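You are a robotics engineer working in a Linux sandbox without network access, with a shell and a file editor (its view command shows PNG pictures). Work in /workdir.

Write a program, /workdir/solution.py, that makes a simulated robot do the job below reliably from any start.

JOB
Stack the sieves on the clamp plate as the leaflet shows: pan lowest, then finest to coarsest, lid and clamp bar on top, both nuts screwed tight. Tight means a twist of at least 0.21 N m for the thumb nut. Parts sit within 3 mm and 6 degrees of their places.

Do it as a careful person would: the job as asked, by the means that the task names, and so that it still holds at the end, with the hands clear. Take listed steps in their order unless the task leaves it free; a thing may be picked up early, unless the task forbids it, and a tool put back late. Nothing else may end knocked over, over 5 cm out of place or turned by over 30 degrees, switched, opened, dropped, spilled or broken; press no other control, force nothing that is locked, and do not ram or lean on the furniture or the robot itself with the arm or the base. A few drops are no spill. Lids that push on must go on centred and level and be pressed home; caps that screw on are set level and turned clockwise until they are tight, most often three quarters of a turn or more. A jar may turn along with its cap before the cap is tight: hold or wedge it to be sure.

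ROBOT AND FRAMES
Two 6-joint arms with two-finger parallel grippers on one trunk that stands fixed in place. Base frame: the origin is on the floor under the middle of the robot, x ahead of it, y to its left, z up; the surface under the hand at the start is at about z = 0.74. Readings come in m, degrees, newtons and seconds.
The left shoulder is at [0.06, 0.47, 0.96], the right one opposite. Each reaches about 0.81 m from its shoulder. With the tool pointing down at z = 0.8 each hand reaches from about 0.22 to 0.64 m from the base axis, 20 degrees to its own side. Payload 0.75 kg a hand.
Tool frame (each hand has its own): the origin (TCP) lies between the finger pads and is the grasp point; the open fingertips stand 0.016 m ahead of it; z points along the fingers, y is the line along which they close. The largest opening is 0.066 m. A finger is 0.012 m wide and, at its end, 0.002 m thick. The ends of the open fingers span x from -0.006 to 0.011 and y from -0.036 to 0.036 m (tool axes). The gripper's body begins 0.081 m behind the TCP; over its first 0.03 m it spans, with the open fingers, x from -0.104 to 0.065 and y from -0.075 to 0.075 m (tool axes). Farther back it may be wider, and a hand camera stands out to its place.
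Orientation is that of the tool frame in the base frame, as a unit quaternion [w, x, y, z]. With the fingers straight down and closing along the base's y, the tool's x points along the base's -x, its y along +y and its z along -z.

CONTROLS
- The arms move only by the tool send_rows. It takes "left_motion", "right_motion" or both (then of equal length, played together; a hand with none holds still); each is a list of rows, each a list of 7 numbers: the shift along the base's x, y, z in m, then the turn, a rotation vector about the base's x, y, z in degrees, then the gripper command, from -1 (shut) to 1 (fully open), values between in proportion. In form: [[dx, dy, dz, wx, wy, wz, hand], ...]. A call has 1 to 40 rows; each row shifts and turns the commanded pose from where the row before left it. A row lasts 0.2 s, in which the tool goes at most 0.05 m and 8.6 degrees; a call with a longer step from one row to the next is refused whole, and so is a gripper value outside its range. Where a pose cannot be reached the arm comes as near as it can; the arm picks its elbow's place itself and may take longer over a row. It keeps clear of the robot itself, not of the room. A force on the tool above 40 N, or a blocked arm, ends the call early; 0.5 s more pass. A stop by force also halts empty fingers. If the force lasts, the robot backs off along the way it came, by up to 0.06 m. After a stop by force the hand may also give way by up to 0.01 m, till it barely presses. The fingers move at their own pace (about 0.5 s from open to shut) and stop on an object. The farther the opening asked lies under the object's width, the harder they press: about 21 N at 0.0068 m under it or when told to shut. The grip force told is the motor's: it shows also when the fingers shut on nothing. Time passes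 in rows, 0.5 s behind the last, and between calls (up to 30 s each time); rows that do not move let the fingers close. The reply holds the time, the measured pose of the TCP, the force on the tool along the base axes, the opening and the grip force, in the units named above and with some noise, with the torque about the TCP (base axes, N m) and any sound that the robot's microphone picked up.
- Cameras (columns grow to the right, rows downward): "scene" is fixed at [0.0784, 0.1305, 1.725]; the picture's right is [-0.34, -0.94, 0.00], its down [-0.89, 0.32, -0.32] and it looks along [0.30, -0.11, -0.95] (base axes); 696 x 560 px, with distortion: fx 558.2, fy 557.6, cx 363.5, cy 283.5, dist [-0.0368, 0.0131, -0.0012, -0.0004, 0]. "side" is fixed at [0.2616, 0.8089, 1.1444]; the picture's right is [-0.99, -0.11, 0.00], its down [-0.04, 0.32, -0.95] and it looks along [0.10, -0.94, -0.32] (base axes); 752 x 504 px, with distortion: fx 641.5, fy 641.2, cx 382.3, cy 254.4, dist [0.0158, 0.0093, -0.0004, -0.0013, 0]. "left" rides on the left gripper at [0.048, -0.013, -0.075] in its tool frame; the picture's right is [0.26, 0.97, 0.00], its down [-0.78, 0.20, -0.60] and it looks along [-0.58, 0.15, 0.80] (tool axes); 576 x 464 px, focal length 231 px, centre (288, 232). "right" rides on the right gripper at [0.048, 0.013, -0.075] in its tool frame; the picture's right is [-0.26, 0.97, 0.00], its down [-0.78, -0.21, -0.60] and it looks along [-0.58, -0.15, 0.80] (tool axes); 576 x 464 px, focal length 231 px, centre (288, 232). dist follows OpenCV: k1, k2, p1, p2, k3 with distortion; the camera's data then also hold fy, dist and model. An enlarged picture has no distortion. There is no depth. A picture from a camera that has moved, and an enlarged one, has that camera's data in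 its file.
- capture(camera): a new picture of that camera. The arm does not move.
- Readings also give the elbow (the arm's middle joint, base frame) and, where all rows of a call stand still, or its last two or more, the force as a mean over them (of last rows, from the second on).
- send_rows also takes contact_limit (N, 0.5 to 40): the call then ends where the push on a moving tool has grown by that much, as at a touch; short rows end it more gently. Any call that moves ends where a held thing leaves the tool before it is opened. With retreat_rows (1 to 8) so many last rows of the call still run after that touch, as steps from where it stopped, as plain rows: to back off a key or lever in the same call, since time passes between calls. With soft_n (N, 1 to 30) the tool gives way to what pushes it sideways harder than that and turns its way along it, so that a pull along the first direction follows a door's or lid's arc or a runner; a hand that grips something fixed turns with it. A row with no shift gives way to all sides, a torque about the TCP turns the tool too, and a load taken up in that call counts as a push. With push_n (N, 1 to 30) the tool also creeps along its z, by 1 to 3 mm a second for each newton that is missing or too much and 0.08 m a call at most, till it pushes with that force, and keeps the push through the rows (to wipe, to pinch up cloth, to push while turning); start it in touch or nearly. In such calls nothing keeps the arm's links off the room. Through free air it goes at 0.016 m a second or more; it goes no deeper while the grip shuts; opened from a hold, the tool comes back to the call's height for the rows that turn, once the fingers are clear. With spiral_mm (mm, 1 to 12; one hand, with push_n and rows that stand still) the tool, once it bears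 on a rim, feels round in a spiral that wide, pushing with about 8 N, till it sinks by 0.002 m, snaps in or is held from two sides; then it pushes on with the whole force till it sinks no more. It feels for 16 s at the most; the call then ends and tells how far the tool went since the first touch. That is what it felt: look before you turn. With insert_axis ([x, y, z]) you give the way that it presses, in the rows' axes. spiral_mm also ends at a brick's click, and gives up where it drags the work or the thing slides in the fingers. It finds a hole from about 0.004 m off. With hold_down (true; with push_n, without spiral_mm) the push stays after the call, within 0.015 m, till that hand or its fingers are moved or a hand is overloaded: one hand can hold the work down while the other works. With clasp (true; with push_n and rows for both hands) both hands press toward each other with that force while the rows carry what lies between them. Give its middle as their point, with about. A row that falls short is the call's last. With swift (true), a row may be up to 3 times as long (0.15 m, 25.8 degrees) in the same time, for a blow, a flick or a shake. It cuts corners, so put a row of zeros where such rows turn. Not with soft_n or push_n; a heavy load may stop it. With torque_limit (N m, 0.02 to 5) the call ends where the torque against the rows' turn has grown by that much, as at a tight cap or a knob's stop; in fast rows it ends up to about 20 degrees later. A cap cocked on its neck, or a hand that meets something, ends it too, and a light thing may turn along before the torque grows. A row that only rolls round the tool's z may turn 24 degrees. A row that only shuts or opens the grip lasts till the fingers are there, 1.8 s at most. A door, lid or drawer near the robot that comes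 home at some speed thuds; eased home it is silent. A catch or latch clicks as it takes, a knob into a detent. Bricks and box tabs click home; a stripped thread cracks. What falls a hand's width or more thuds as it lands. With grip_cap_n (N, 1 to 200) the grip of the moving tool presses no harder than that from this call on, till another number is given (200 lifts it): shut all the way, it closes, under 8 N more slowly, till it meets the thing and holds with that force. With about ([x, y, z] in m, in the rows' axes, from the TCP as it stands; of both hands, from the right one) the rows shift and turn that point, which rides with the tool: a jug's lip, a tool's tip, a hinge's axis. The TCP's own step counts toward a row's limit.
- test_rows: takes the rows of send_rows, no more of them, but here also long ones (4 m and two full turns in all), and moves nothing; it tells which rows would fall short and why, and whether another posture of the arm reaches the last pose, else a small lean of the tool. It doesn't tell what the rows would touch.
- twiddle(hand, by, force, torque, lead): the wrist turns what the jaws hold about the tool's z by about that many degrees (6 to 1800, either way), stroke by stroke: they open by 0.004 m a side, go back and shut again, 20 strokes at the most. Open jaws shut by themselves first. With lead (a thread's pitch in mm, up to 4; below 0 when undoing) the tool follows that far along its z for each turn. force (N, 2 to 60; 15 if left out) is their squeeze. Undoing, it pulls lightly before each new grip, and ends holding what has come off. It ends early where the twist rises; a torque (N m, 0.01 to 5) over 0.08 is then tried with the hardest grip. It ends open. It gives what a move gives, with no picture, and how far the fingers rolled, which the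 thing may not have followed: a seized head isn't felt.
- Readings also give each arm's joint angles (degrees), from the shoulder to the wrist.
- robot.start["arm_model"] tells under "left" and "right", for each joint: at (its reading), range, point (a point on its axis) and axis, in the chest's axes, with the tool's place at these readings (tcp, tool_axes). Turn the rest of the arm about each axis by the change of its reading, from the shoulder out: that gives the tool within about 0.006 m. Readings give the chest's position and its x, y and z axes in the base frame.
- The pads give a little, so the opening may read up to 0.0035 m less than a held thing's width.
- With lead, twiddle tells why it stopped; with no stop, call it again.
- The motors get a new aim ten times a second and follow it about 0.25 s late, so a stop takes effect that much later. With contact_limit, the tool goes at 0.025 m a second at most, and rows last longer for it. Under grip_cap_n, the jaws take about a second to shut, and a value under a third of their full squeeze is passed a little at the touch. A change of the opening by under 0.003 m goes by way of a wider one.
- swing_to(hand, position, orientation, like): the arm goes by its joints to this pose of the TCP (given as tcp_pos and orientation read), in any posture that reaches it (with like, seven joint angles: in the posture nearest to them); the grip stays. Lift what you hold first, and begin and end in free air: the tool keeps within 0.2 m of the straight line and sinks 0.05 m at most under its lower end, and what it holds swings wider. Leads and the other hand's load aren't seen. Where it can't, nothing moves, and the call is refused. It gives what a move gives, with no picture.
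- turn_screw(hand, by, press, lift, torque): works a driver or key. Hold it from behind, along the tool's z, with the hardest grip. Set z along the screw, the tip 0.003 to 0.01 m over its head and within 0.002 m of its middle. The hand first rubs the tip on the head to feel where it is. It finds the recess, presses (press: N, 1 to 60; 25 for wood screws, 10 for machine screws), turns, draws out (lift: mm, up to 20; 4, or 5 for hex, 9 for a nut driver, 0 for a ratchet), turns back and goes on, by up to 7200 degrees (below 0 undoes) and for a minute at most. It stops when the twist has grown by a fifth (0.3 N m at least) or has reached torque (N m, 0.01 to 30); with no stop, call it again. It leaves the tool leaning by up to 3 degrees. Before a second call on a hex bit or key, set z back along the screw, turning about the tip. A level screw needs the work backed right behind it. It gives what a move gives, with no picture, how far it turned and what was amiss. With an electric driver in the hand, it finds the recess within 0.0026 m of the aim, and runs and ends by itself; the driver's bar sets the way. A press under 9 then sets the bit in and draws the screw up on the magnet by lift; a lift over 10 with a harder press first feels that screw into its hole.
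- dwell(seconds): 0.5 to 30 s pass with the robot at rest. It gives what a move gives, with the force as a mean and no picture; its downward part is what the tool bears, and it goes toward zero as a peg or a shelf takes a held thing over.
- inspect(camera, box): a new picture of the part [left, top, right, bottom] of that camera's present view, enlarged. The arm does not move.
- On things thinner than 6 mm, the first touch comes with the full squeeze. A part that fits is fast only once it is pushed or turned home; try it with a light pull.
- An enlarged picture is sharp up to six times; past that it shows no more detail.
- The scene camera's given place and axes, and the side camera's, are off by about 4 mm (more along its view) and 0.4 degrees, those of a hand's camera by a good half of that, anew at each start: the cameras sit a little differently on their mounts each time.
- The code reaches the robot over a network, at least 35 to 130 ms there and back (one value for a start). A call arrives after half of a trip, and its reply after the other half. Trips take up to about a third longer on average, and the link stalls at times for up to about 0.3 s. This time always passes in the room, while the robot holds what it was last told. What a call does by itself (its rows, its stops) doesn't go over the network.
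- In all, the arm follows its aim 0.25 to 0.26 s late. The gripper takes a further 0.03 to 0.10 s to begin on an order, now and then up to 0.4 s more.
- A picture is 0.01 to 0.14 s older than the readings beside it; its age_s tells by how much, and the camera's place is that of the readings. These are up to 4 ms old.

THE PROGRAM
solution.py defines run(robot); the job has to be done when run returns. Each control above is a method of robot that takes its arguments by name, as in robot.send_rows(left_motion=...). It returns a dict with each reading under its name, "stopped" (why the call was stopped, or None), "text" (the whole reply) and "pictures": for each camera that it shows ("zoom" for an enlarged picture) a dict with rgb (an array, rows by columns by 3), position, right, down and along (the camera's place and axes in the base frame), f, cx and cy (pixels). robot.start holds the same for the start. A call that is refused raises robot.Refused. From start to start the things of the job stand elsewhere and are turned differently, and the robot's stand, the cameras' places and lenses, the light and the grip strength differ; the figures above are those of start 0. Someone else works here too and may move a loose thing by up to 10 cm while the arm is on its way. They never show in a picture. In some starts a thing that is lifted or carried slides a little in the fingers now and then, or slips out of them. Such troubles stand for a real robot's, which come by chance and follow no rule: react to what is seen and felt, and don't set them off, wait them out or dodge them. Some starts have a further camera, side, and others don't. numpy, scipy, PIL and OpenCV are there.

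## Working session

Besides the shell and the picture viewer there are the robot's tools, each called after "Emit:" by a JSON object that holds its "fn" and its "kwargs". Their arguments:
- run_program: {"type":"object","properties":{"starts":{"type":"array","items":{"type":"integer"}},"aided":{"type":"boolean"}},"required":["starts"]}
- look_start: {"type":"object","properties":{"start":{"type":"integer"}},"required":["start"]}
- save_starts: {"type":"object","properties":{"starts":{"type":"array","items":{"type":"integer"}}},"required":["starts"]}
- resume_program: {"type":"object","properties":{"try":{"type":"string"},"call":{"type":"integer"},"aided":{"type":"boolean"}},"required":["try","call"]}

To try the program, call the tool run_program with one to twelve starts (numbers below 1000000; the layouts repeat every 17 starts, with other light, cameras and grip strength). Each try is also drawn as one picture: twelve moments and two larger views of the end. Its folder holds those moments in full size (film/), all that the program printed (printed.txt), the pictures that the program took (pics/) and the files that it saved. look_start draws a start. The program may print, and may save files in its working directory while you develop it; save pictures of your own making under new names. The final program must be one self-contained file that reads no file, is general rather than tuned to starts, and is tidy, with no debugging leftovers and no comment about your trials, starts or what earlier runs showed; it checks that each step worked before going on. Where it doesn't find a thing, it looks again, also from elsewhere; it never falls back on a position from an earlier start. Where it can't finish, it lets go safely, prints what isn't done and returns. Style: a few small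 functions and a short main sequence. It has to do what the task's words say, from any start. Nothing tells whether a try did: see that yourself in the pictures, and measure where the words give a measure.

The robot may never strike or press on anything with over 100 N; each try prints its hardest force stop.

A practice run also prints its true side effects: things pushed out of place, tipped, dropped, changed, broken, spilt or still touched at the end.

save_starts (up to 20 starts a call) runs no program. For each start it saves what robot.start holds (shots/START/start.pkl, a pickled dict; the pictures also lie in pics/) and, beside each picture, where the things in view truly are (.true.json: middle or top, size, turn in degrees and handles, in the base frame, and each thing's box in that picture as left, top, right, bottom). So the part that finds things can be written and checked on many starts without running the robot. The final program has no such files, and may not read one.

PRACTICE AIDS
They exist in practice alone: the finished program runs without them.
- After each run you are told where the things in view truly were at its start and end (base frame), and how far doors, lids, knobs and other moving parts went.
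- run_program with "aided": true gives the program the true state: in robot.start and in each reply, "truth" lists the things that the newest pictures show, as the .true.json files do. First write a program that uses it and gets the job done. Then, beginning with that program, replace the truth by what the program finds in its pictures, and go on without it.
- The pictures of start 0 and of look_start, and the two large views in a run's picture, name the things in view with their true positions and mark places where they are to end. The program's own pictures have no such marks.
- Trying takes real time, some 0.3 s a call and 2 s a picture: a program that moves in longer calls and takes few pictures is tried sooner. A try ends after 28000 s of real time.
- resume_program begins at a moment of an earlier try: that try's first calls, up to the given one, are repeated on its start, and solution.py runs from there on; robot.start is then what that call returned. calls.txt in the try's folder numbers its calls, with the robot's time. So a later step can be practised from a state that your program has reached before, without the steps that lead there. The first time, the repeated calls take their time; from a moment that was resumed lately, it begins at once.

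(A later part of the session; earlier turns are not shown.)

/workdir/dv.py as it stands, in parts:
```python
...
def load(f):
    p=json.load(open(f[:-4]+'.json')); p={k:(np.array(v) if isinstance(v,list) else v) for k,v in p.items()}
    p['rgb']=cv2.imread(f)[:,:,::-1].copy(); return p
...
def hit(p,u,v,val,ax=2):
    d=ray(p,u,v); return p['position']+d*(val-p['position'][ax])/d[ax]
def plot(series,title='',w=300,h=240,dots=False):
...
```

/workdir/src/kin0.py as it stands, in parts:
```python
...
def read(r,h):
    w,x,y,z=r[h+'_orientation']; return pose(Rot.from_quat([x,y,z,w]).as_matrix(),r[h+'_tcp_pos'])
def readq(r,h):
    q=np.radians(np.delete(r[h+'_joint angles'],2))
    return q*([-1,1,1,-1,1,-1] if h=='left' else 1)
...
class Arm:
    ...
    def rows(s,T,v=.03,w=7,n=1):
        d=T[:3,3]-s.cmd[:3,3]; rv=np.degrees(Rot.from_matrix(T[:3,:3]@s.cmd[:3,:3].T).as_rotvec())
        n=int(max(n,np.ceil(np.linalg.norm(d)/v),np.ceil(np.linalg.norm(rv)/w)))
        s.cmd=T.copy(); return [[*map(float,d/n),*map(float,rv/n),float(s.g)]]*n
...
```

```bash
cd /workdir; cat > src/a_geom.py <<'E'
"""Stacks pan, sieves, lid and clamp bar on the clamp plate and screws both thumb nuts tight.

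The scene camera finds the parts. The hand cameras fit edge models of the parts, the plate and
the fingers, which tells where the hands and what they hold truly are. Poses are 4x4 matrices.
"""
import itertools
from dataclasses import dataclass

import cv2
import numpy as np
from numpy.linalg import inv, norm
from scipy.spatial.transform import Rotation

MM, DEG = 0.001, np.pi / 180
UP = np.array([0.0, 0.0, 1.0])


class Trouble(Exception):
    """A step didn't work."""


# ---------------------------------------------------------------- poses

def pose(R=np.eye(3), p=(0, 0, 0)):
    T = np.eye(4)
    T[:3, :3], T[:3, 3] = R, p
    return T


def shift(x=0.0, y=0.0, z=0.0):
    return pose(p=(x, y, z))


def turn(axis, angle):
    i, j = {"x": (1, 2), "y": (2, 0), "z": (0, 1)}[axis]
    T = np.eye(4)
    T[i, i] = T[j, j] = np.cos(angle)
    T[j, i], T[i, j] = np.sin(angle), -np.sin(angle)
    return T


def apply(T, points):
    return np.asarray(points) @ T[:3, :3].T + T[:3, 3]


def moved(T, step):
    """T shifted by step[:3] and turned about its own origin by step[3:], in the outer axes."""
    return pose(Rotation.from_rotvec(step[3:]).as_matrix() @ T[:3, :3], T[:3, 3] + step[:3])


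def step_to(A, B):
    return np.r_[B[:3, 3] - A[:3, 3], Rotation.from_matrix(B[:3, :3] @ A[:3, :3].T).as_rotvec()]


def lever(arm):
    """Turns a small step of a body about one point into its step about that point plus arm."""
    J = np.eye(6)
    J[:3, 3:] = np.cross(np.eye(3), arm).T
    return J


def spread(place, angle):
    """Covariance of a step, from standard deviations in millimetres and degrees."""
    return np.diag(np.r_[np.ones(3) * place * MM, np.ones(3) * angle * DEG] ** 2)


def tilt(T):
    return np.arccos(np.clip(T[2, 2], -1, 1))


def bearing(v):
    return np.arctan2(v[1], v[0])
E
cat > src/b_shapes.py <<'E'
# ---------------------------------------------------------------- shapes

RIM, WALL, SIEVE_HEIGHT, SKIRT = 0.038, 0.0025, 0.032, 0.006
BOARD_HEIGHT, PLATE_HEIGHT, LID_HEIGHT, KNOB_TOP, BAR_HEIGHT = 0.010, 0.016, 0.008, 0.028, 0.008
ROD_Y, ROD_TOP, NUT_RADIUS, NUT_HEIGHT, PITCH = 0.054, 0.187, 0.015, 0.017, 0.00125
BOARD_MIDDLE, BOARD_HALF = np.array([-0.03, 0.0]), np.array([0.145, 0.31])


@dataclass
class Shape:
    """What a thing looks like, in its own frame, whose origin is the middle of its underside.

    circles: (y, z, radius); sides of upright cylinders: (y, low, high, radius); lines: point
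    pairs; solids: (x, y, low, high, half length or radius, half width or None).
    """
    circles: list
    sides: list
    lines: list
    solids: list
    hollow: bool = False


def rectangle(x, z, half_x, half_y):
    corners = [(x + a * half_x, b * half_y, z) for a, b in ((-1, -1), (1, -1), (1, 1), (-1, 1))]
    return [(corners[i - 1], corners[i]) for i in range(4)]


PAN = Shape([(0, 0.0316, RIM), (0, 0.0316, RIM - WALL), (0, SKIRT, RIM)], [(0, SKIRT, 0.031, RIM)], [],
            [(0, 0, SKIRT, SIEVE_HEIGHT, RIM, None)], hollow=True)
SIEVE = Shape(PAN.circles + [(0, 0.029, RIM), (0, 0.009, RIM)], PAN.sides, [], PAN.solids, hollow=True)
LID = Shape([(0, LID_HEIGHT, RIM), (0, 0.026, 0.01), (0, LID_HEIGHT, 0.01)], [(0, LID_HEIGHT, 0.026, 0.01)], [],
            [(0, 0, 0.005, LID_HEIGHT, RIM, None), (0, 0, LID_HEIGHT, 0.027, 0.01, None)])
NUT = Shape([(0, NUT_HEIGHT, 0.0147), (0, NUT_HEIGHT, 0.0042), (0, 0.005, 0.0147)],
            [(0, 0.005, NUT_HEIGHT, 0.0149)], [], [(0, 0, 0.005, NUT_HEIGHT, 0.0147, None)])
BAR = Shape([(y, BAR_HEIGHT, r) for y, r in ((-ROD_Y, 0.005), (0, 0.012), (ROD_Y, 0.005))], [],
            rectangle(0, BAR_HEIGHT, 0.018, 0.068) + rectangle(0, 0, 0.018, 0.068),
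            [(0, 0, 0, BAR_HEIGHT, 0.018, 0.068)])
STAND = Shape([(0, 0.006, 0.043), (0, 0.006, 0.036), (0, 0, 0.043)] + [(y, ROD_TOP, 0.0027) for y in (-ROD_Y, ROD_Y)],
              [(y, 0.008, ROD_TOP - 0.002, 0.004) for y in (-ROD_Y, ROD_Y)],
              rectangle(0, 0, 0.05, 0.075) + rectangle(0, -PLATE_HEIGHT, 0.05, 0.075)
              + rectangle(BOARD_MIDDLE[0], -PLATE_HEIGHT, *BOARD_HALF),
              [(0, 0, -PLATE_HEIGHT, 0, 0.05, 0.075), (0, 0, -0.001, 0.006, 0.043, None)]
              + [(0, y, 0, ROD_TOP, 0.004, None) for y in (-ROD_Y, ROD_Y)])


def outline(shape, eye, f, gap=5.0):
    """Points about gap pixels apart on the edges seen from eye, their tangents and edge numbers."""
    pieces = []
    for y, z, r in shape.circles:
        count = int(np.clip(2 * np.pi * r * f / norm(eye - (0, y, z)) / gap, 8, 90))
        a = np.arange(count) * 2 * np.pi / count
        pieces.append((np.c_[r * np.cos(a), y + r * np.sin(a), z + 0 * a], np.c_[-np.sin(a), np.cos(a), 0 * a]))
    lines = []
    for (y, low, high, r), side in itertools.product(shape.sides, (-1, 1)):
        toward = eye[:2] - (0, y)
        a = bearing(toward) + side * np.arccos(min(r / norm(toward), 1))
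        lines.append([(r * np.cos(a), y + r * np.sin(a), z) for z in (low, high)[::side]])
    for a, b in np.reshape(lines + shape.lines, (-1, 2, 3)):
        angle = norm((a - eye) / norm(a - eye) - (b - eye) / norm(b - eye))
        count = int(min(angle * f / gap, 40))
        pieces.append((a + np.outer(np.arange(count) + 0.5, b - a) / max(count, 1),
                       np.tile((b - a) / norm(b - a), (count, 1))))
    numbers = np.concatenate([np.full(len(p), i) for i, (p, _) in enumerate(pieces)])
    return np.vstack([p for p, _ in pieces]), np.vstack([t for _, t in pieces]), numbers


def hidden(points, eye, shape, T, grow=-0.0003):
    """Which points the thing at T hides from eye."""
    start = apply(inv(T), points)
    ray = apply(inv(T), eye) - start + 1e-12
    result = np.zeros(len(points), bool)
    for x, y, low, high, a, b in shape.solids:
        p = start - (x, y, (low + high) / 2)
        half = np.array([a, b or a, (high - low) / 2]) + grow
        ends = np.sort([(-half - p) / ray, (half - p) / ray], axis=0)
        if b is None:
            rr, pr, pp = (ray[:, :2] ** 2).sum(1), (p * ray)[:, :2].sum(1), (p[:, :2] ** 2).sum(1)
            root = np.sqrt(np.maximum(pr ** 2 - rr * (pp - half[0] ** 2), 0))
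            ends[:, :, 0] = ends[:, :, 1] = (-pr - root) / rr, (-pr + root) / rr
        cut = np.maximum(ends[0].max(1), 0) < np.minimum(ends[1].min(1), 1)
        if shape.hollow:
            cut &= (ends[0].max(1) > 0) | (ends[1, :, 0] < ends[1, :, 2])
        result |= cut
    return result
E
cat > src/c_vision.py <<'E'
# ---------------------------------------------------------------- fitting shapes to pictures

class View:
    """A picture, prepared for finding edges. T is the camera's pose as the robot gives it."""

    def __init__(self, picture):
        self.f, self.centre = picture["f"], np.array([picture["cx"], picture["cy"]]) - 0.5
        axes = np.c_[picture["right"], picture["down"], picture["along"]]
        self.T = pose(Rotation.from_matrix(axes).as_matrix(), picture["position"])
        self.rgb = np.ascontiguousarray(picture["rgb"])
        if picture.get("dist") is not None:
            (cx, cy), f = self.centre, self.f
            given, wanted = (np.array([[f, 0, cx], [0, fy, cy], [0, 0, 1]]) for fy in (picture["fy"], f))
            self.rgb = cv2.undistort(self.rgb, given, np.array(picture["dist"], float), None, wanted)
        self.size = np.array(self.rgb.shape[1::-1])
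        self.blocked = np.zeros(self.rgb.shape[:2], np.uint8)
        tone = cv2.GaussianBlur(np.log(self.rgb.astype(np.float32) + 30), (0, 0), 0.7)
        self.slope = [cv2.Scharr(tone, -1, *d, scale=1 / 32) for d in ((1, 0), (0, 1))]
        self.maps = {}

    def pixels(self, points):
        """Where points given in the camera's frame show."""
        return points[..., :2] / np.maximum(points[..., 2:], 1e-3) * self.f + self.centre

    def ray(self, pixel):
        return np.r_[(pixel - self.centre) / self.f, 1]

    def shows(self, points, margin=3):
        px = self.pixels(points)
        inside = (points[:, 2] > 0.015) & (px > margin).all(1) & (px < self.size - 1 - margin).all(1)
        u, v = np.clip(px, 0, self.size - 1).astype(int).T
        return inside & (self.blocked[v, u] == 0)

    def strength(self, gx, gy, nx, ny):
        """Contrast across an edge with this normal, less the contrast along it."""
        across, along = norm(gx * nx + gy * ny, axis=-1), norm(gx * ny - gy * nx, axis=-1)
        return np.maximum(across - 1.2 * along, 0)

    def edge_map(self, reach):
        """For 12 directions, how good an edge lies within about reach pixels of each pixel."""
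        if not self.maps:
            raw = np.array([self.strength(*self.slope, float(np.cos(a)), float(np.sin(a)))
                            for a in np.arange(12) * np.pi / 12])
            self.maps[0] = raw ** 2 / (raw ** 2 + 0.06 ** 2)
        if reach not in self.maps:
            disc = cv2.getStructuringElement(cv2.MORPH_ELLIPSE, (reach | 1, reach | 1))
            self.maps[reach] = np.array([cv2.GaussianBlur(cv2.dilate(m, disc), (0, 0), 0.6 * reach)
                                         for m in self.maps[0] * (self.blocked == 0)])
        return self.maps[reach]


class Edges:
    """The visible edge points of some things, given in a frame whose pose in the camera is T."""

    def __init__(self, view, T, things, screens=(), margin=3, gap=5.0):
        eye, found = inv(T)[:3, 3], []
        for i, (shape, place) in enumerate(things):
            points, tangents, numbers = outline(shape, apply(inv(place), eye), view.f, gap)
            found.append(np.c_[apply(place, points), tangents @ place[:3, :3].T, numbers + 100 * i])
        found = np.vstack(found)
        found = found[view.shows(apply(T, found[:, :3]), margin)]
        for group, grow in ((things, -0.0003), (screens, 0.001)):
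            for shape, place in group:
                found = found[~hidden(found[:, :3], eye, shape, place, grow)]
        self.view, self.points, self.tangents, self.numbers = view, found[:, :3], found[:, 3:6], found[:, 6].astype(int)

    def project(self, T):
        """Pixels, unit normals, and the pixels' change with a step about the camera's origin."""
        c = apply(T, self.points)
        px = self.view.pixels(c)
        along = self.view.pixels(c + 1e-4 * self.tangents @ T[:3, :3].T) - px
        normal = np.c_[along[:, 1], -along[:, 0]] / (norm(along, axis=1, keepdims=True) + 1e-12)
        J = np.zeros((len(c), 2, 3))
        J[:, 0, 0] = J[:, 1, 1] = 1
        J[:, :, 2] = -c[:, :2] / c[:, 2:]
        J *= self.view.f / c[:, 2, None, None]
        return px, normal, np.concatenate([J, np.cross(c[:, None], J)], axis=2)

    def match(self, T, reach):
        """Each point's distance to the picture's nearest good edge, that edge's worth, and Jacobian."""
        px, normal, J = self.project(T)
        steps = np.arange(-2 * reach - 1, 2 * reach + 1.1, 0.5)
        grid = (px[:, None] + steps[:, None] * normal[:, None]).astype(np.float32)
        slopes = [cv2.remap(g, grid, None, cv2.INTER_CUBIC) for g in self.view.slope]
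        s = self.view.strength(*slopes, normal[:, 0, None, None], normal[:, 1, None, None])
        left, mid, right = s[:, :-2], s[:, 1:-1], s[:, 2:]
        worth = mid ** 2 / (mid ** 2 + 0.04 ** 2) * (mid >= left) * (mid > right)
        offset = steps[1:-1] + 0.25 * np.clip((right - left) / np.maximum(2 * mid - left - right, 1e-6), -1, 1)
        best = np.arange(len(px)), (worth * mid ** 0.3 * np.exp(-0.5 * (offset / reach) ** 2)).argmax(1)
        return offset[best], worth[best], np.einsum("ni,nij->nj", normal, J)


@dataclass
class Fit:
    """A fitted pose in the camera, the share of edges found, and what the picture alone says."""
    T: np.ndarray
    score: float = 0.0
    info: np.ndarray = None
    pull: np.ndarray = None
    merit: float = -np.inf


def nudged(T, step):
    return moved(np.eye(4), step) @ T


def rough_poses(view, T, cov, things, screens):
    """The most promising poses around T, by random search on ever sharper edge maps."""
    edges = Edges(view, T, things, screens, gap=8.0)
    if len(edges.points) < 8:
        return [T]
    px, normal, J = (a[::len(a) // 300 + 1] for a in edges.project(T))
    bins = np.round(np.arctan2(normal[:, 1], normal[:, 0]) * 12 / np.pi).astype(int) % 12
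    root = np.linalg.cholesky(cov)
    J = (J @ root).reshape(-1, 6).astype(np.float32)
    gains, axes = np.linalg.eigh(J.T @ J / len(px))
    gains, rng = np.sqrt(np.maximum(gains, 1e-9)), np.random.default_rng(0)
    tries = np.vstack([np.zeros(6), 1.2 * rng.standard_normal((int(np.clip(gains[-1] * 200, 300, 4000)), 6))])
    for reach in [r for r in (8, 5, 3) if r < gains[-1]] + [2, 1, 1]:
        u, v = np.clip(px + 0.5 + (tries @ J.T).reshape(len(tries), -1, 2), 0, view.size - 1).astype(int).T
        merit = view.edge_map(reach)[bins[:, None], v, u].mean(0) - 0.003 * (tries ** 2).sum(1)
        tries, kept = tries[np.argsort(-merit)], []
        while len(tries) and len(kept) < 12:
            kept.append(tries[0])
            tries = tries[norm((tries - tries[0]) @ axes * gains, axis=1) > max(reach, 2)]
        jitter = rng.standard_normal((len(kept), 120, 6)) * np.minimum(0.45 * reach / gains, 0.6) @ axes.T
        tries = np.vstack([kept, (np.array(kept)[:, None] + jitter).reshape(-1, 6)])
    return [T] + [nudged(T, root @ k) for k in kept[:4]]


def refine(view, T, guess, cov, things, screens):
    """Robust least squares on the edges, from T, drawn toward guess as far as cov says."""
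    for reach in (2.5, 1.5, 1.0):
        edges = Edges(view, T, things, screens)
        if len(edges.points) < 8:
            return Fit(guess)
        _, curve, count = np.unique(edges.numbers, return_inverse=True, return_counts=True)
        for _ in range(3):
            offset, worth, J = edges.match(T, reach)
            weight = worth / (1 + (offset / reach) ** 2) ** 2 / (0.3 + 0.04 * count[curve])
            info, pull, away = J.T * weight @ J, J.T @ (weight * offset), step_to(np.eye(4), T @ inv(guess))
            step = np.linalg.solve(info + inv(cov), pull - inv(cov) @ away)
            T = nudged(T, step)
    score = np.mean(worth * np.exp(-0.5 * offset ** 2))
    return Fit(T, score, info, pull - info @ step, score - 0.003 * away @ inv(cov) @ away)


def fit(view, guess, cov, things, screens=()):
    """Fits things, rigid together, near guess. cov is that of a step about the camera's origin."""
    starts = rough_poses(view, guess, cov, things, screens)
    return max((refine(view, T, guess, cov, things, screens) for T in starts), key=lambda f: f.merit)


def into_camera(camera, point):
    """Turns a step about point, in the outer axes, into one about the camera, in its axes."""
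    return np.kron(np.eye(2), camera[:3, :3].T) @ lever(camera[:3, 3] - point)
E
cat >> dv.py <<'E'
def lib(*names):
    g={'__name__':'dv'}
    for f in sorted(glob.glob('/workdir/src/[a-y]_*.py')):
        if not names or f.split('/')[-1][0] in names: exec(compile(open(f).read(),f,'exec'),g)
    return g
def overlay(g,view,T,things,screens=(),im=None,s=2,col=None):
    if im is None:
        im=(255*(view.rgb/255)**.7).astype(np.uint8)[:,:,::-1].copy(); im[view.blocked>0]//=2
        im=cv2.resize(im,None,fx=s,fy=s,interpolation=cv2.INTER_CUBIC)
    e=g['Edges'](view,T,things,screens)
    if len(e.points):
        px,n,J=e.project(T); o,w,_=e.match(T,1.0)
        for p,k in zip(px,w*np.exp(-.5*o**2)): cv2.circle(im,tuple(int(round(((x+.5)*s-.5)*8)) for x in p),8,col or ((0,255,0) if k>.4 else (0,0,255)),-1,cv2.LINE_AA,3)
    return im
def truth(s):
    T={}
    for f in glob.glob(f'/workdir/shots/{s%17}/pics/*.true.json'):
        for t in json.load(open(f))['things']: T[(t['name'],tuple(t['centre']))]=t
    return list(T.values())
E
cat > a3.py <<'E'
from dv import *
import time,sys
g=lib('a','b','c');globals().update(g)
sys.path.insert(0,'src'); import kin0
def world(s):
    W=[]
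    for t in truth(s):
        n=t['name'];c=np.array(t['centre']);c[2]=t['foot_top_z'][0]
        if t['tilt']>0 or 'board' in n or 'leaf' in n: continue
        if 'plate' in n: W.insert(0,(STAND,shift(c[0],c[1],c[2]+PLATE_HEIGHT)))
        else: W.append(({'sieve pan':PAN,'sieve lid':LID,'clamp bar':BAR,'thumb nut':NUT}.get(n,SIEVE),shift(*c)))
    return W
FING=np.array([(.009,-.001,.019),(-.008,-.001,.019),(.009,.004,.019),(.018,.028,-.03),(.024,.028,-.04),(.024,0,-.04),(-.03,0,-.05),(.02,.04,-.07),(-.03,0,-.075)])
def block(v,M,w):
    for sg in (-1,1):
        px=v.pixels(apply(inv(M),(FING+(0,w/2,0))*(1,sg,1)))
        cv2.fillConvexPoly(v.blocked,cv2.convexHull(px.astype(np.int32)),1)
if 1:
  R={}
  for s in (0,1):
    W=world(s);ims=[]
    for h,r,p in pickle.load(open(f'runs/005_start{s}/out.pkl','rb'))[1:]:
        t0=time.time();v=View(p);U=kin0.read(r,h);M=inv(U)@v.T;block(v,M,r[h+'_width'])
        A=into_camera(v.T,U[:3,3]);F=fit(v,inv(v.T),A@spread(7,3)@A.T,W)
        F=fit(v,F.T,A@spread(5,1)@A.T,W)
        C=inv(F.T);d=step_to(U,C@inv(M));Z=turn('z',kin0.readq(r,h)[0])[:3,:3].T
        print(s,h,'%.2f'%F.score,(Z@d[:3]*1e3).round(1),(Z@d[3:]/DEG).round(2),(kin0.readq(r,h)/DEG).round(),'%.1fs'%(time.time()-t0))
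        ims.append(overlay(g,v,F.T,W,s=1)[:330]);R.setdefault((s,h),[]).append((r,p,F.T,F.info,F.score))
    cv2.imwrite(f'v/a{s}.png',grid(ims[:12],3))
  pickle.dump(R,open('v/fits.pkl','wb'))
E
python3 a3.py
```

```text
0 right 0.69 [-2.3  5.4  8. ] [ 4.21 -1.69 -2.11] [45. 15. 90.  0. 74.  0.] 1.5s
0 right 0.66 [-4.  -4.9  8.4] [ 3.26 -1.62 -3.65] [ 45.   7. 126.   1.  12.  -1.] 1.5s
0 right 0.62 [-5.5 -0.8  5.8] [ 3.96 -1.26 -2.92] [ 55.  25. 102. -35.  24.  53.] 1.3s
0 right 0.60 [-7.4  0.   5.6] [ 3.01 -2.3  -3.01] [ 51.  36.  84. -19.  28.  30.] 1.3s
0 right 0.59 [-6.9 -1.1  6.6] [ 3.71 -1.88 -3.4 ] [ 51.  40.  84. -22.  24.  33.] 0.8s
0 right 0.69 [-5.  -0.   7.6] [ 4.16 -1.52 -2.01] [ 51.  30.  76. -13.  43.  23.] 0.8s
0 right 0.73 [-5.  -0.8  7.3] [ 4.4  -1.54 -1.47] [47. 30. 69. -9. 49. 15.] 1.0s
0 right 0.69 [-1.4 -9.7 15.7] [ 4.45 -1.13 -2.45] [ 33.  34.  63.  42.  63. -70.] 0.8s
0 right 0.67 [-3.1 -0.5  9.1] [ 4.4  -1.48 -1.61] [40. 27. 72.  3. 58. -6.] 1.2s
0 right 0.68 [-4.   4.   3.7] [ 4.17 -1.43 -0.91] [ 47.  31.  63. -20.  70.  51.] 1.2s
0 right 0.66 [-2.3  0.7  9.6] [ 4.68 -1.45 -1.13] [ 39.  22.  69.   7.  84. -41.] 1.2s
0 right 0.74 [-2.3  7.2  6. ] [ 3.8  -1.63 -2.52] [ 33.  -3. 115.   0.  68.  12.] 1.1s
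0 left 0.69 [-4.6  9.9 -3.2] [ 2.43  3.92 -1.75] [-53.  19.  85.   2.  61.  -9.] 1.3s
0 left 0.64 [-0.4 13.7 -6.5] [ 4.04  3.06 -0.42] [-55.  15. 117.  50.   9. -57.] 1.4s
0 left 0.62 [-2.9 10.3 -4.8] [4.9  2.85 0.68] [-62.  34.  88.  50.  28. -71.] 1.4s
0 left 0.64 [-2.2 10.2 -8. ] [3.68 3.73 0.01] [-58.  45.  67.  30.  30. -43.] 1.3s
0 left 0.59 [-3.7  9.5 -7.8] [4.57 3.14 0.29] [-58.  49.  67.  36.  26. -49.] 1.3s
0 left 0.69 [-2.4  9.6 -7.5] [ 2.99  4.14 -0.16] [-58.  41.  58.  22.  43. -33.] 1.3s
0 left 0.73 [-2.   8.9 -8.5] [ 2.78  4.12 -0.3 ] [-54.  40.  52.  17.  48. -25.] 1.0s
0 left 0.72 [ -2.6   3.9 -11.5] [ 2.84  2.01 -3.33] [-39.  46.  44. -47.  61.  64.] 1.1s
0 left 0.70 [-3.6  7.2 -8. ] [ 2.78  3.7  -1.23] [-47.  35.  59.   0.  54.  -2.] 1.3s
0 left 0.72 [-4.1  6.9 -2.4] [2.25 3.93 0.86] [-56.  47.  35.  28.  79. -56.] 0.9s
0 left 0.69 [-2.4  9.6 -5.1] [ 2.39  3.48 -1.99] [-45.  30.  53. -12.  83.  35.] 1.2s
0 left 0.67 [-4.2  8.6 -0.7] [ 2.32  3.66 -1.86] [-46.   1. 108.   4.  63. -28.] 1.0s
1 right 0.69 [-7.7 -4.2  8.2] [-1.24  1.5  -0.68] [45. 16. 90.  1. 74. -0.] 1.5s
1 right 0.67 [-8.5 -2.3  1. ] [-0.08  1.7  -0.18] [ 45.   7. 126.   4.  12.  -4.] 1.4s
1 right 0.65 [-7.4 -3.1  2.2] [-0.83  1.38 -1.24] [ 55.  25. 102. -34.  24.  52.] 1.1s
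1 right 0.62 [-8.8 -2.9  0.5] [-0.43  1.47 -0.77] [ 51.  36.  84. -18.  28.  29.] 1.1s
1 right 0.57 [-8.6 -2.6  0.3] [-0.62  1.45 -0.8 ] [ 51.  39.  84. -21.  24.  32.] 1.1s
1 right 0.68 [-9.  -1.9  1.3] [-0.66  1.39 -1.03] [ 51.  30.  76. -12.  43.  22.] 1.0s
1 right 0.71 [-8.9 -1.6  1.3] [-0.71  1.46 -1.03] [47. 29. 70. -8. 49. 15.] 1.1s
1 right 0.74 [-7.3 -8.9 -0.1] [-0.33  1.58  0.43] [ 33.  34.  63.  42.  63. -70.] 1.0s
1 right 0.71 [-8.5 -3.8  2.6] [-0.79  1.64 -0.6 ] [40. 27. 71.  4. 59. -7.] 1.0s
1 right 0.73 [-6.9  1.6  4.6] [-0.9   1.41 -1.53] [ 47.  30.  63. -18.  70.  50.] 1.0s
1 right 0.71 [-6.6 -7.6  5.8] [-1.08  1.39 -0.7 ] [ 39.  22.  68.   7.  85. -41.] 1.1s
1 right 0.71 [-7.7 -3.   8.2] [-1.18  1.28 -0.47] [ 33.  -3. 115.   1.  69.  12.] 0.8s
1 left 0.64 [0.1 1.4 4.3] [-0.8  -0.53 -0.59] [-53.  19.  86.   2.  61.  -9.] 1.1s
1 left 0.59 [-2.1  3.8  5.5] [ 0.07 -0.52  0.14] [-55.  15. 117.  53.   8. -60.] 1.3s
1 left 0.58 [-2.6  3.6  3.4] [-0.04 -0.25 -0.2 ] [-63.  35.  87.  50.  29. -70.] 1.2s
1 left 0.60 [-2.3  3.5  4.1] [-0.25 -0.37 -0.33] [-58.  46.  66.  31.  30. -44.] 1.1s
1 left 0.49 [-2.4  3.7  4. ] [-0.09 -0.55 -0.29] [-58.  50.  66.  36.  26. -49.] 1.3s
1 left 0.64 [-2.7  2.6  4.6] [-0.16 -0.38 -0.62] [-58.  42.  57.  22.  43. -33.] 1.1s
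1 left 0.66 [-2.2  3.1  4.7] [-0.25 -0.43 -0.88] [-54.  41.  52.  17.  49. -25.] 0.8s
1 left 0.70 [-0.9  4.9  7.9] [-0.98 -1.17 -0.5 ] [-39.  46.  43. -47.  61.  64.] 0.8s
1 left 0.66 [-1.   2.9  5.3] [-0.51 -0.6  -0.9 ] [-47.  35.  58.   0.  54.  -2.] 1.3s
1 left 0.73 [-2.6  2.1  3.5] [-0.5  -0.01 -0.89] [-56.  47.  34.  28.  79. -56.] 1.0s
1 left 0.62 [1.1 0.6 5.9] [-1.05 -0.55 -1.17] [-45.  30.  53. -12.  83.  35.] 1.3s
1 left 0.65 [-1.1  1.2  4.3] [-0.86 -0.66 -0.48] [-46.   2. 108.   4.  63. -28.] 1.1s
```

View /workdir/v/a1.png

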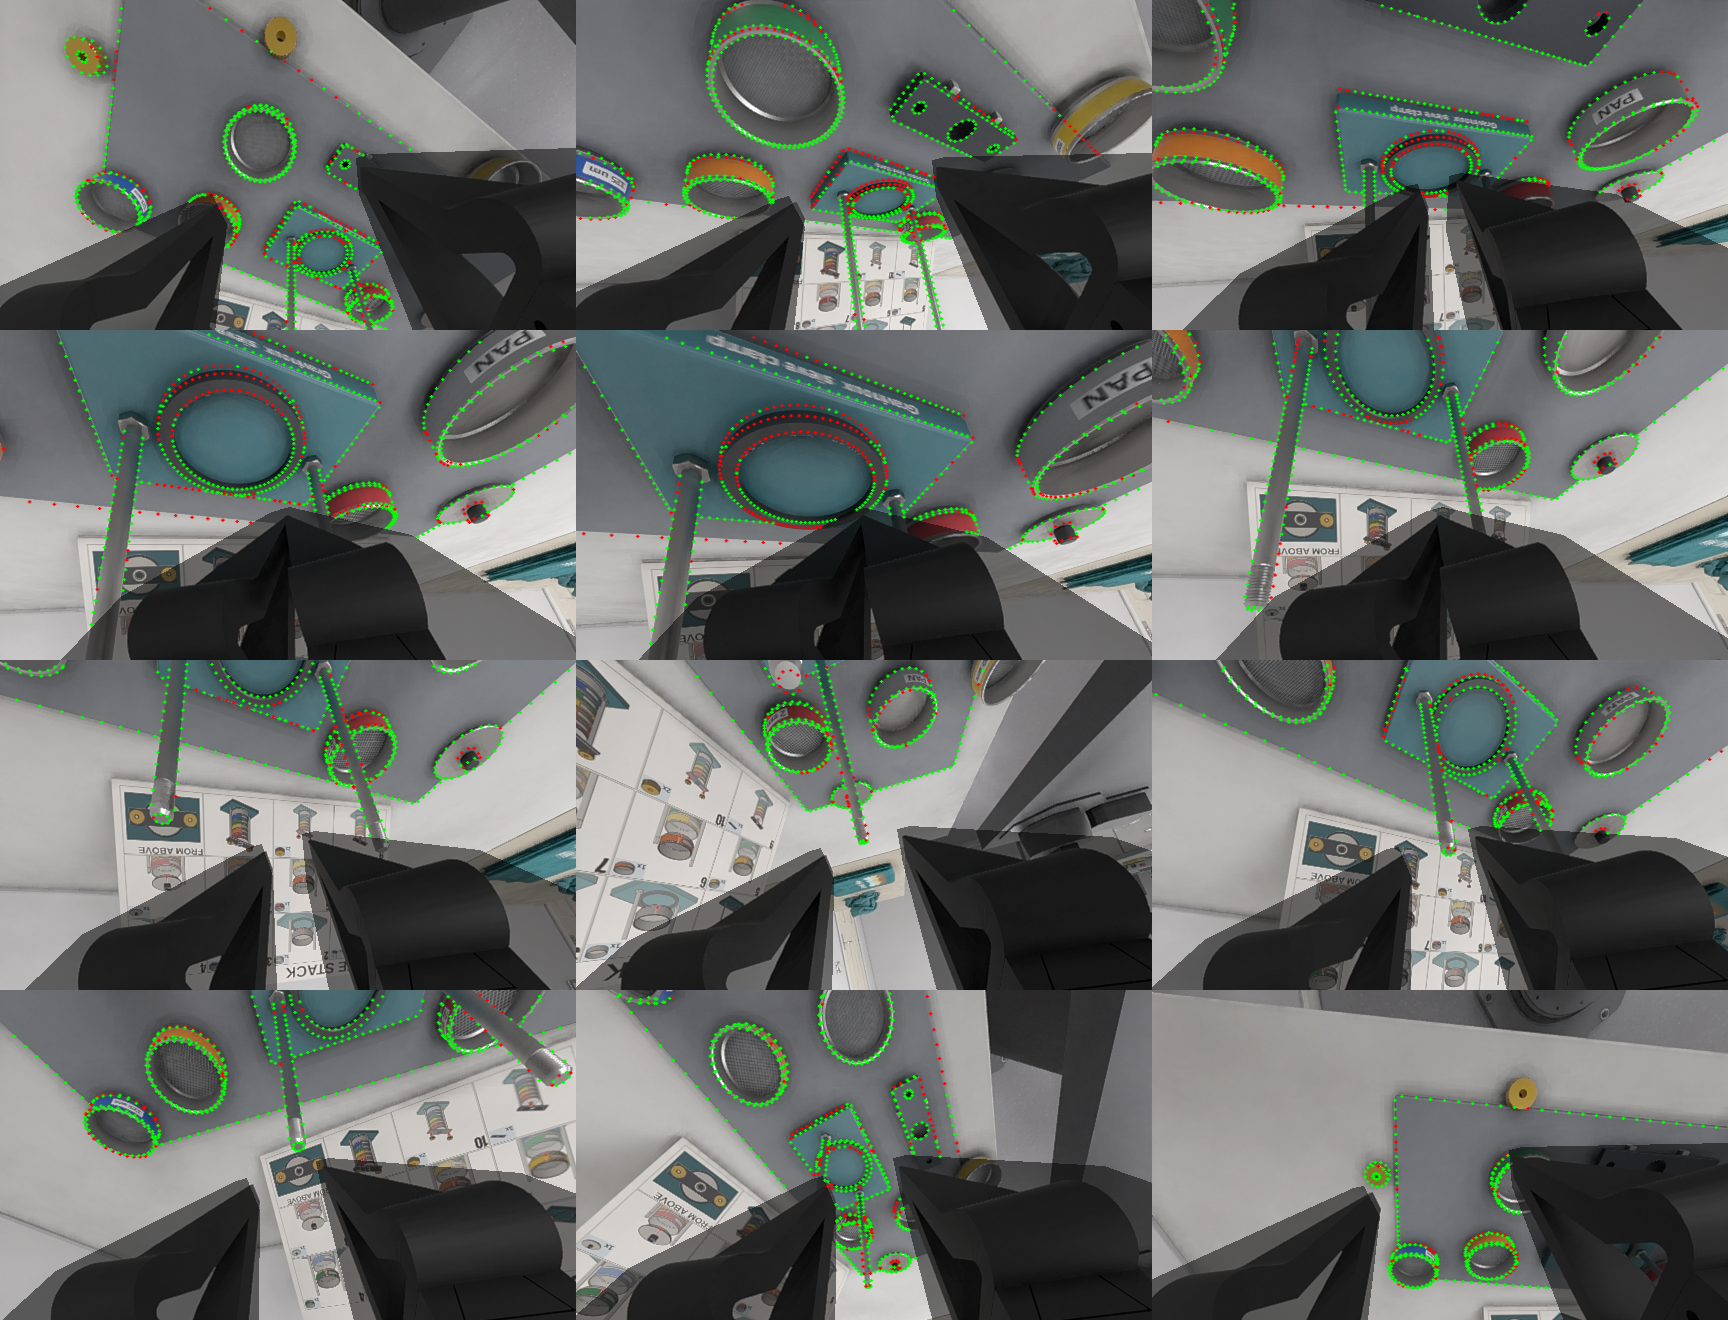

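```bash
cd /workdir; cat > bundle.py <<'E'
from dv import *
def bundle(g,items,reach=2.0,sig=1.5):
    """items: (key,view,T,things,screens); prints per-edge corrections in mm"""
    names={id(v):k for k,v in g.items() if isinstance(v,g['Shape'])}
    idx={};rows=[]
    def I(k): return idx.setdefault(k,len(idx))
    for vi,(key,v,T,things,screens) in enumerate(items):
        e=g['Edges'](v,T,things,screens); o,w,J=e.match(T,reach); Jw=J[:,:3]@T[:3,:3]
        for k in np.where(w>.3)[0]:
            sh,P=things[e.numbers[k]//100];n=e.numbers[k]%100;nm=names.get(id(sh),'?')
            t=e.tangents[k];r={I(('v',vi,j)):J[k,j]*(1e-3 if j<3 else 3e-3) for j in range(6)}
            nc=len(sh.circles);ns=2*len(sh.sides)
            if nc<=n<nc+ns:
                y=sh.sides[(n-nc)//2][0];d=g['apply'](np.linalg.inv(P),e.points[k])-(0,y,0);d[2]=0
                r[I((nm,'side',(n-nc)//2,'r'))]=Jw[k]@(P[:3,:3]@d/np.linalg.norm(d))*1e-3
            else:
                kk=(nm,'circ',n) if n<nc else (nm,'line',n-nc-ns)
                r[I(kk+('r',))]=Jw[k]@np.cross(t,P[:3,2])*1e-3; r[I(kk+('z',))]=Jw[k]@P[:3,2]*1e-3
            if nm!='STAND':
                for j in range(2): r[I(('o',key,e.numbers[k]//100,j))]=Jw[k,j]*1e-3
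            rows.append((r,o[k],w[k]))
    import scipy.sparse as sp
    A=sp.lil_matrix((len(rows),len(idx)))
    for i,(r,_,_) in enumerate(rows):
        for j,x in r.items(): A[i,j]=x
    A=A.tocsr();b=np.array([r[1] for r in rows]);w0=np.array([r[2] for r in rows]);x=np.zeros(len(idx))
    pr=np.array([{'v':10,'o':.3}.get(k[0],sig) for k in idx],float)
    for c in (2,2,1.5,1,1,.7,.7,.5,.5):
        w=w0/(1+((A@x-b)/c)**2)**2*.5
        H=(A.T@sp.diags(w)@A).toarray()+np.diag(pr**-2);x=np.linalg.solve(H,A.T@(w*b))
    sd=np.sqrt(np.diag(np.linalg.inv(H)));res=A@x-b;Ac=A.tocsc()
    for k in sorted(k for k in idx if k[0] not in 'vo' and k[-1]=='r'):
        j=idx[k];jz=idx.get(k[:-1]+('z',),j);m=Ac[:,j].indices
        cur=np.array({'circ':g[k[0]].circles,'side':g[k[0]].sides,'line':[np.mean(l,0) for l in g[k[0]].lines]}[k[1]][k[2]])*1e3
        print(k[0],k[1],k[2],cur.round(1),'dr %.2f(%.2f) dz %.2f(%.2f) n %d mad %.2f'%(x[j],sd[j],x[jz],sd[jz],len(m),np.median(abs(res[m]))))
E
python3 - <<'E'
s=open('a3.py').read(); open('a3h.py','w').write(s[:s.index('if 1:')])
E
cat > a4.py <<'E'
exec(open('a3h.py').read())
from bundle import bundle
R=pickle.load(open('v/fits.pkl','rb'));items=[]
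for (s,h),L in R.items():
    for r,p,T,info,sc in L:
        v=View(p);block(v,inv(kin0.read(r,h))@v.T,r[h+'_width']);items.append((s,v,T,world(s),()))
bundle(g,items,2.5)
E
python3 a4.py; python3 - <<'E'
import cv2,numpy as np
a=cv2.imread('runs/005_start1/pics/022_right.png')[50:220,80:330];b=cv2.imread('runs/005_start1/pics/012_right.png')[0:190,110:290];c=cv2.imread('runs/005_start1/pics/022_right.png')[0:230,410:576]
f=lambda a:cv2.resize(a,(int(a.shape[1]*560/a.shape[0]),560),interpolation=cv2.INTER_CUBIC)
cv2.imwrite('v/a.png',np.clip(np.hstack([f(a),f(b),f(c)])*1.7,0,255).astype(np.uint8))
E
```

```text
BAR circ 0 [-54.   8.   5.] dr -0.61(0.20) dz -0.21(0.43) n 96 mad 0.20
BAR circ 1 [ 0.  8. 12.] dr -0.45(0.16) dz -0.16(0.38) n 147 mad 0.35
BAR circ 2 [54.  8.  5.] dr -0.43(0.17) dz -0.26(0.41) n 102 mad 0.29
BAR line 0 [-18.   0.   8.] dr -0.30(0.24) dz -1.04(0.73) n 197 mad 0.40
BAR line 1 [  0. -68.   8.] dr -0.19(0.29) dz -0.59(0.42) n 58 mad 0.06
BAR line 2 [18.  0.  8.] dr -0.59(0.32) dz 0.20(0.64) n 240 mad 0.21
BAR line 3 [ 0. 68.  8.] dr -0.32(0.25) dz -0.64(0.37) n 63 mad 0.06
BAR line 4 [-18.   0.   0.] dr -0.53(0.40) dz -0.34(1.21) n 146 mad 0.45
BAR line 5 [  0. -68.   0.] dr -0.11(0.82) dz 0.26(1.18) n 33 mad 0.50
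BAR line 6 [18.  0.  0.] dr -1.10(0.45) dz 0.07(1.50) n 53 mad 0.50
BAR line 7 [ 0. 68.  0.] dr -0.23(0.61) dz 0.41(0.96) n 36 mad 0.09
LID circ 0 [ 0.  8. 38.] dr 0.16(0.14) dz 0.23(0.34) n 466 mad 0.23
LID circ 1 [ 0. 26. 10.] dr -1.25(0.39) dz 0.06(0.60) n 68 mad 0.43
LID circ 2 [ 0.  8. 10.] dr -2.09(0.51) dz 1.97(0.64) n 86 mad 0.32
LID side 0 [ 0.  8. 26. 10.] dr -1.48(0.24) dz -1.48(0.24) n 47 mad 0.16
NUT circ 0 [ 0.  17.  14.7] dr -0.34(0.22) dz -0.45(0.50) n 102 mad 0.20
NUT circ 1 [ 0.  17.   4.2] dr -0.34(0.22) dz 0.17(0.54) n 79 mad 0.18
NUT circ 2 [ 0.   5.  14.7] dr -0.23(0.43) dz 0.45(0.84) n 54 mad 0.45
NUT side 0 [ 0.   5.  17.  14.9] dr -0.04(0.70) dz -0.04(0.70) n 4 mad 0.45
PAN circ 0 [ 0.  31.6 38. ] dr -0.30(0.10) dz 0.20(0.31) n 347 mad 0.32
PAN circ 1 [ 0.  31.6 35.5] dr -0.33(0.10) dz -0.54(0.31) n 324 mad 0.27
PAN circ 2 [ 0.  6. 38.] dr -0.14(0.24) dz 0.31(0.43) n 117 mad 0.22
PAN side 0 [ 0.  6. 31. 38.] dr -0.41(0.25) dz -0.41(0.25) n 36 mad 0.47
SIEVE circ 0 [ 0.  31.6 38. ] dr 0.01(0.06) dz -0.71(0.27) n 2766 mad 0.77
SIEVE circ 1 [ 0.  31.6 35.5] dr -0.44(0.05) dz -0.22(0.27) n 2632 mad 0.33
SIEVE circ 2 [ 0.  6. 38.] dr -0.87(0.13) dz -0.26(0.30) n 1261 mad 0.74
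SIEVE circ 3 [ 0. 29. 38.] dr -0.36(0.10) dz -0.47(0.30) n 1384 mad 0.63
SIEVE circ 4 [ 0.  9. 38.] dr -0.10(0.09) dz 1.36(0.29) n 1281 mad 0.33
SIEVE side 0 [ 0.  6. 31. 38.] dr -0.04(0.10) dz -0.04(0.10) n 368 mad 0.54
STAND circ 0 [ 0.  6. 43.] dr -0.52(0.07) dz 1.93(0.28) n 1471 mad 0.37
STAND circ 1 [ 0.  6. 36.] dr -0.33(0.06) dz 1.04(0.28) n 1289 mad 0.35
STAND circ 2 [ 0.  0. 43.] dr -0.75(0.15) dz 0.63(0.38) n 517 mad 0.94
STAND circ 3 [-54.  187.    2.7] dr 0.02(0.11) dz -0.18(0.31) n 159 mad 0.31
STAND circ 4 [ 54.  187.    2.7] dr 0.06(0.13) dz -0.30(0.32) n 161 mad 0.38
STAND line 0 [-50.   0.   0.] dr -0.17(0.28) dz -0.06(0.46) n 504 mad 0.65
STAND line 1 [  0. -75.   0.] dr -0.36(0.20) dz 0.69(0.40) n 396 mad 0.61
STAND line 2 [50.  0.  0.] dr -0.10(0.29) dz -0.04(0.37) n 660 mad 0.49
STAND line 3 [ 0. 75.  0.] dr -0.04(0.15) dz 0.54(0.36) n 336 mad 0.37
STAND line 4 [-50.   0. -16.] dr -0.44(0.27) dz 0.24(0.53) n 453 mad 1.02
STAND line 5 [  0. -75. -16.] dr -0.32(0.38) dz 0.21(1.45) n 87 mad 2.31
STAND line 7 [  0.  75. -16.] dr -1.31(0.53) dz 0.87(1.27) n 72 mad 0.48
STAND line 8 [-175.    0.  -16.] dr -0.40(0.20) dz -1.20(0.79) n 312 mad 0.68
STAND line 9 [ -30. -310.  -16.] dr 0.08(0.36) dz -1.29(0.39) n 292 mad 0.11
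STAND line 10 [115.   0. -16.] dr 0.58(0.30) dz -1.82(0.38) n 1010 mad 0.14
STAND line 11 [-30. 310. -16.] dr -0.87(0.41) dz -1.17(0.41) n 256 mad 0.10
STAND side 0 [-54.   8. 185.   4.] dr -0.30(0.03) dz -0.30(0.03) n 1506 mad 0.21
STAND side 1 [ 54.   8. 185.   4.] dr -0.29(0.03) dz -0.29(0.03) n 1467 mad 0.24
```

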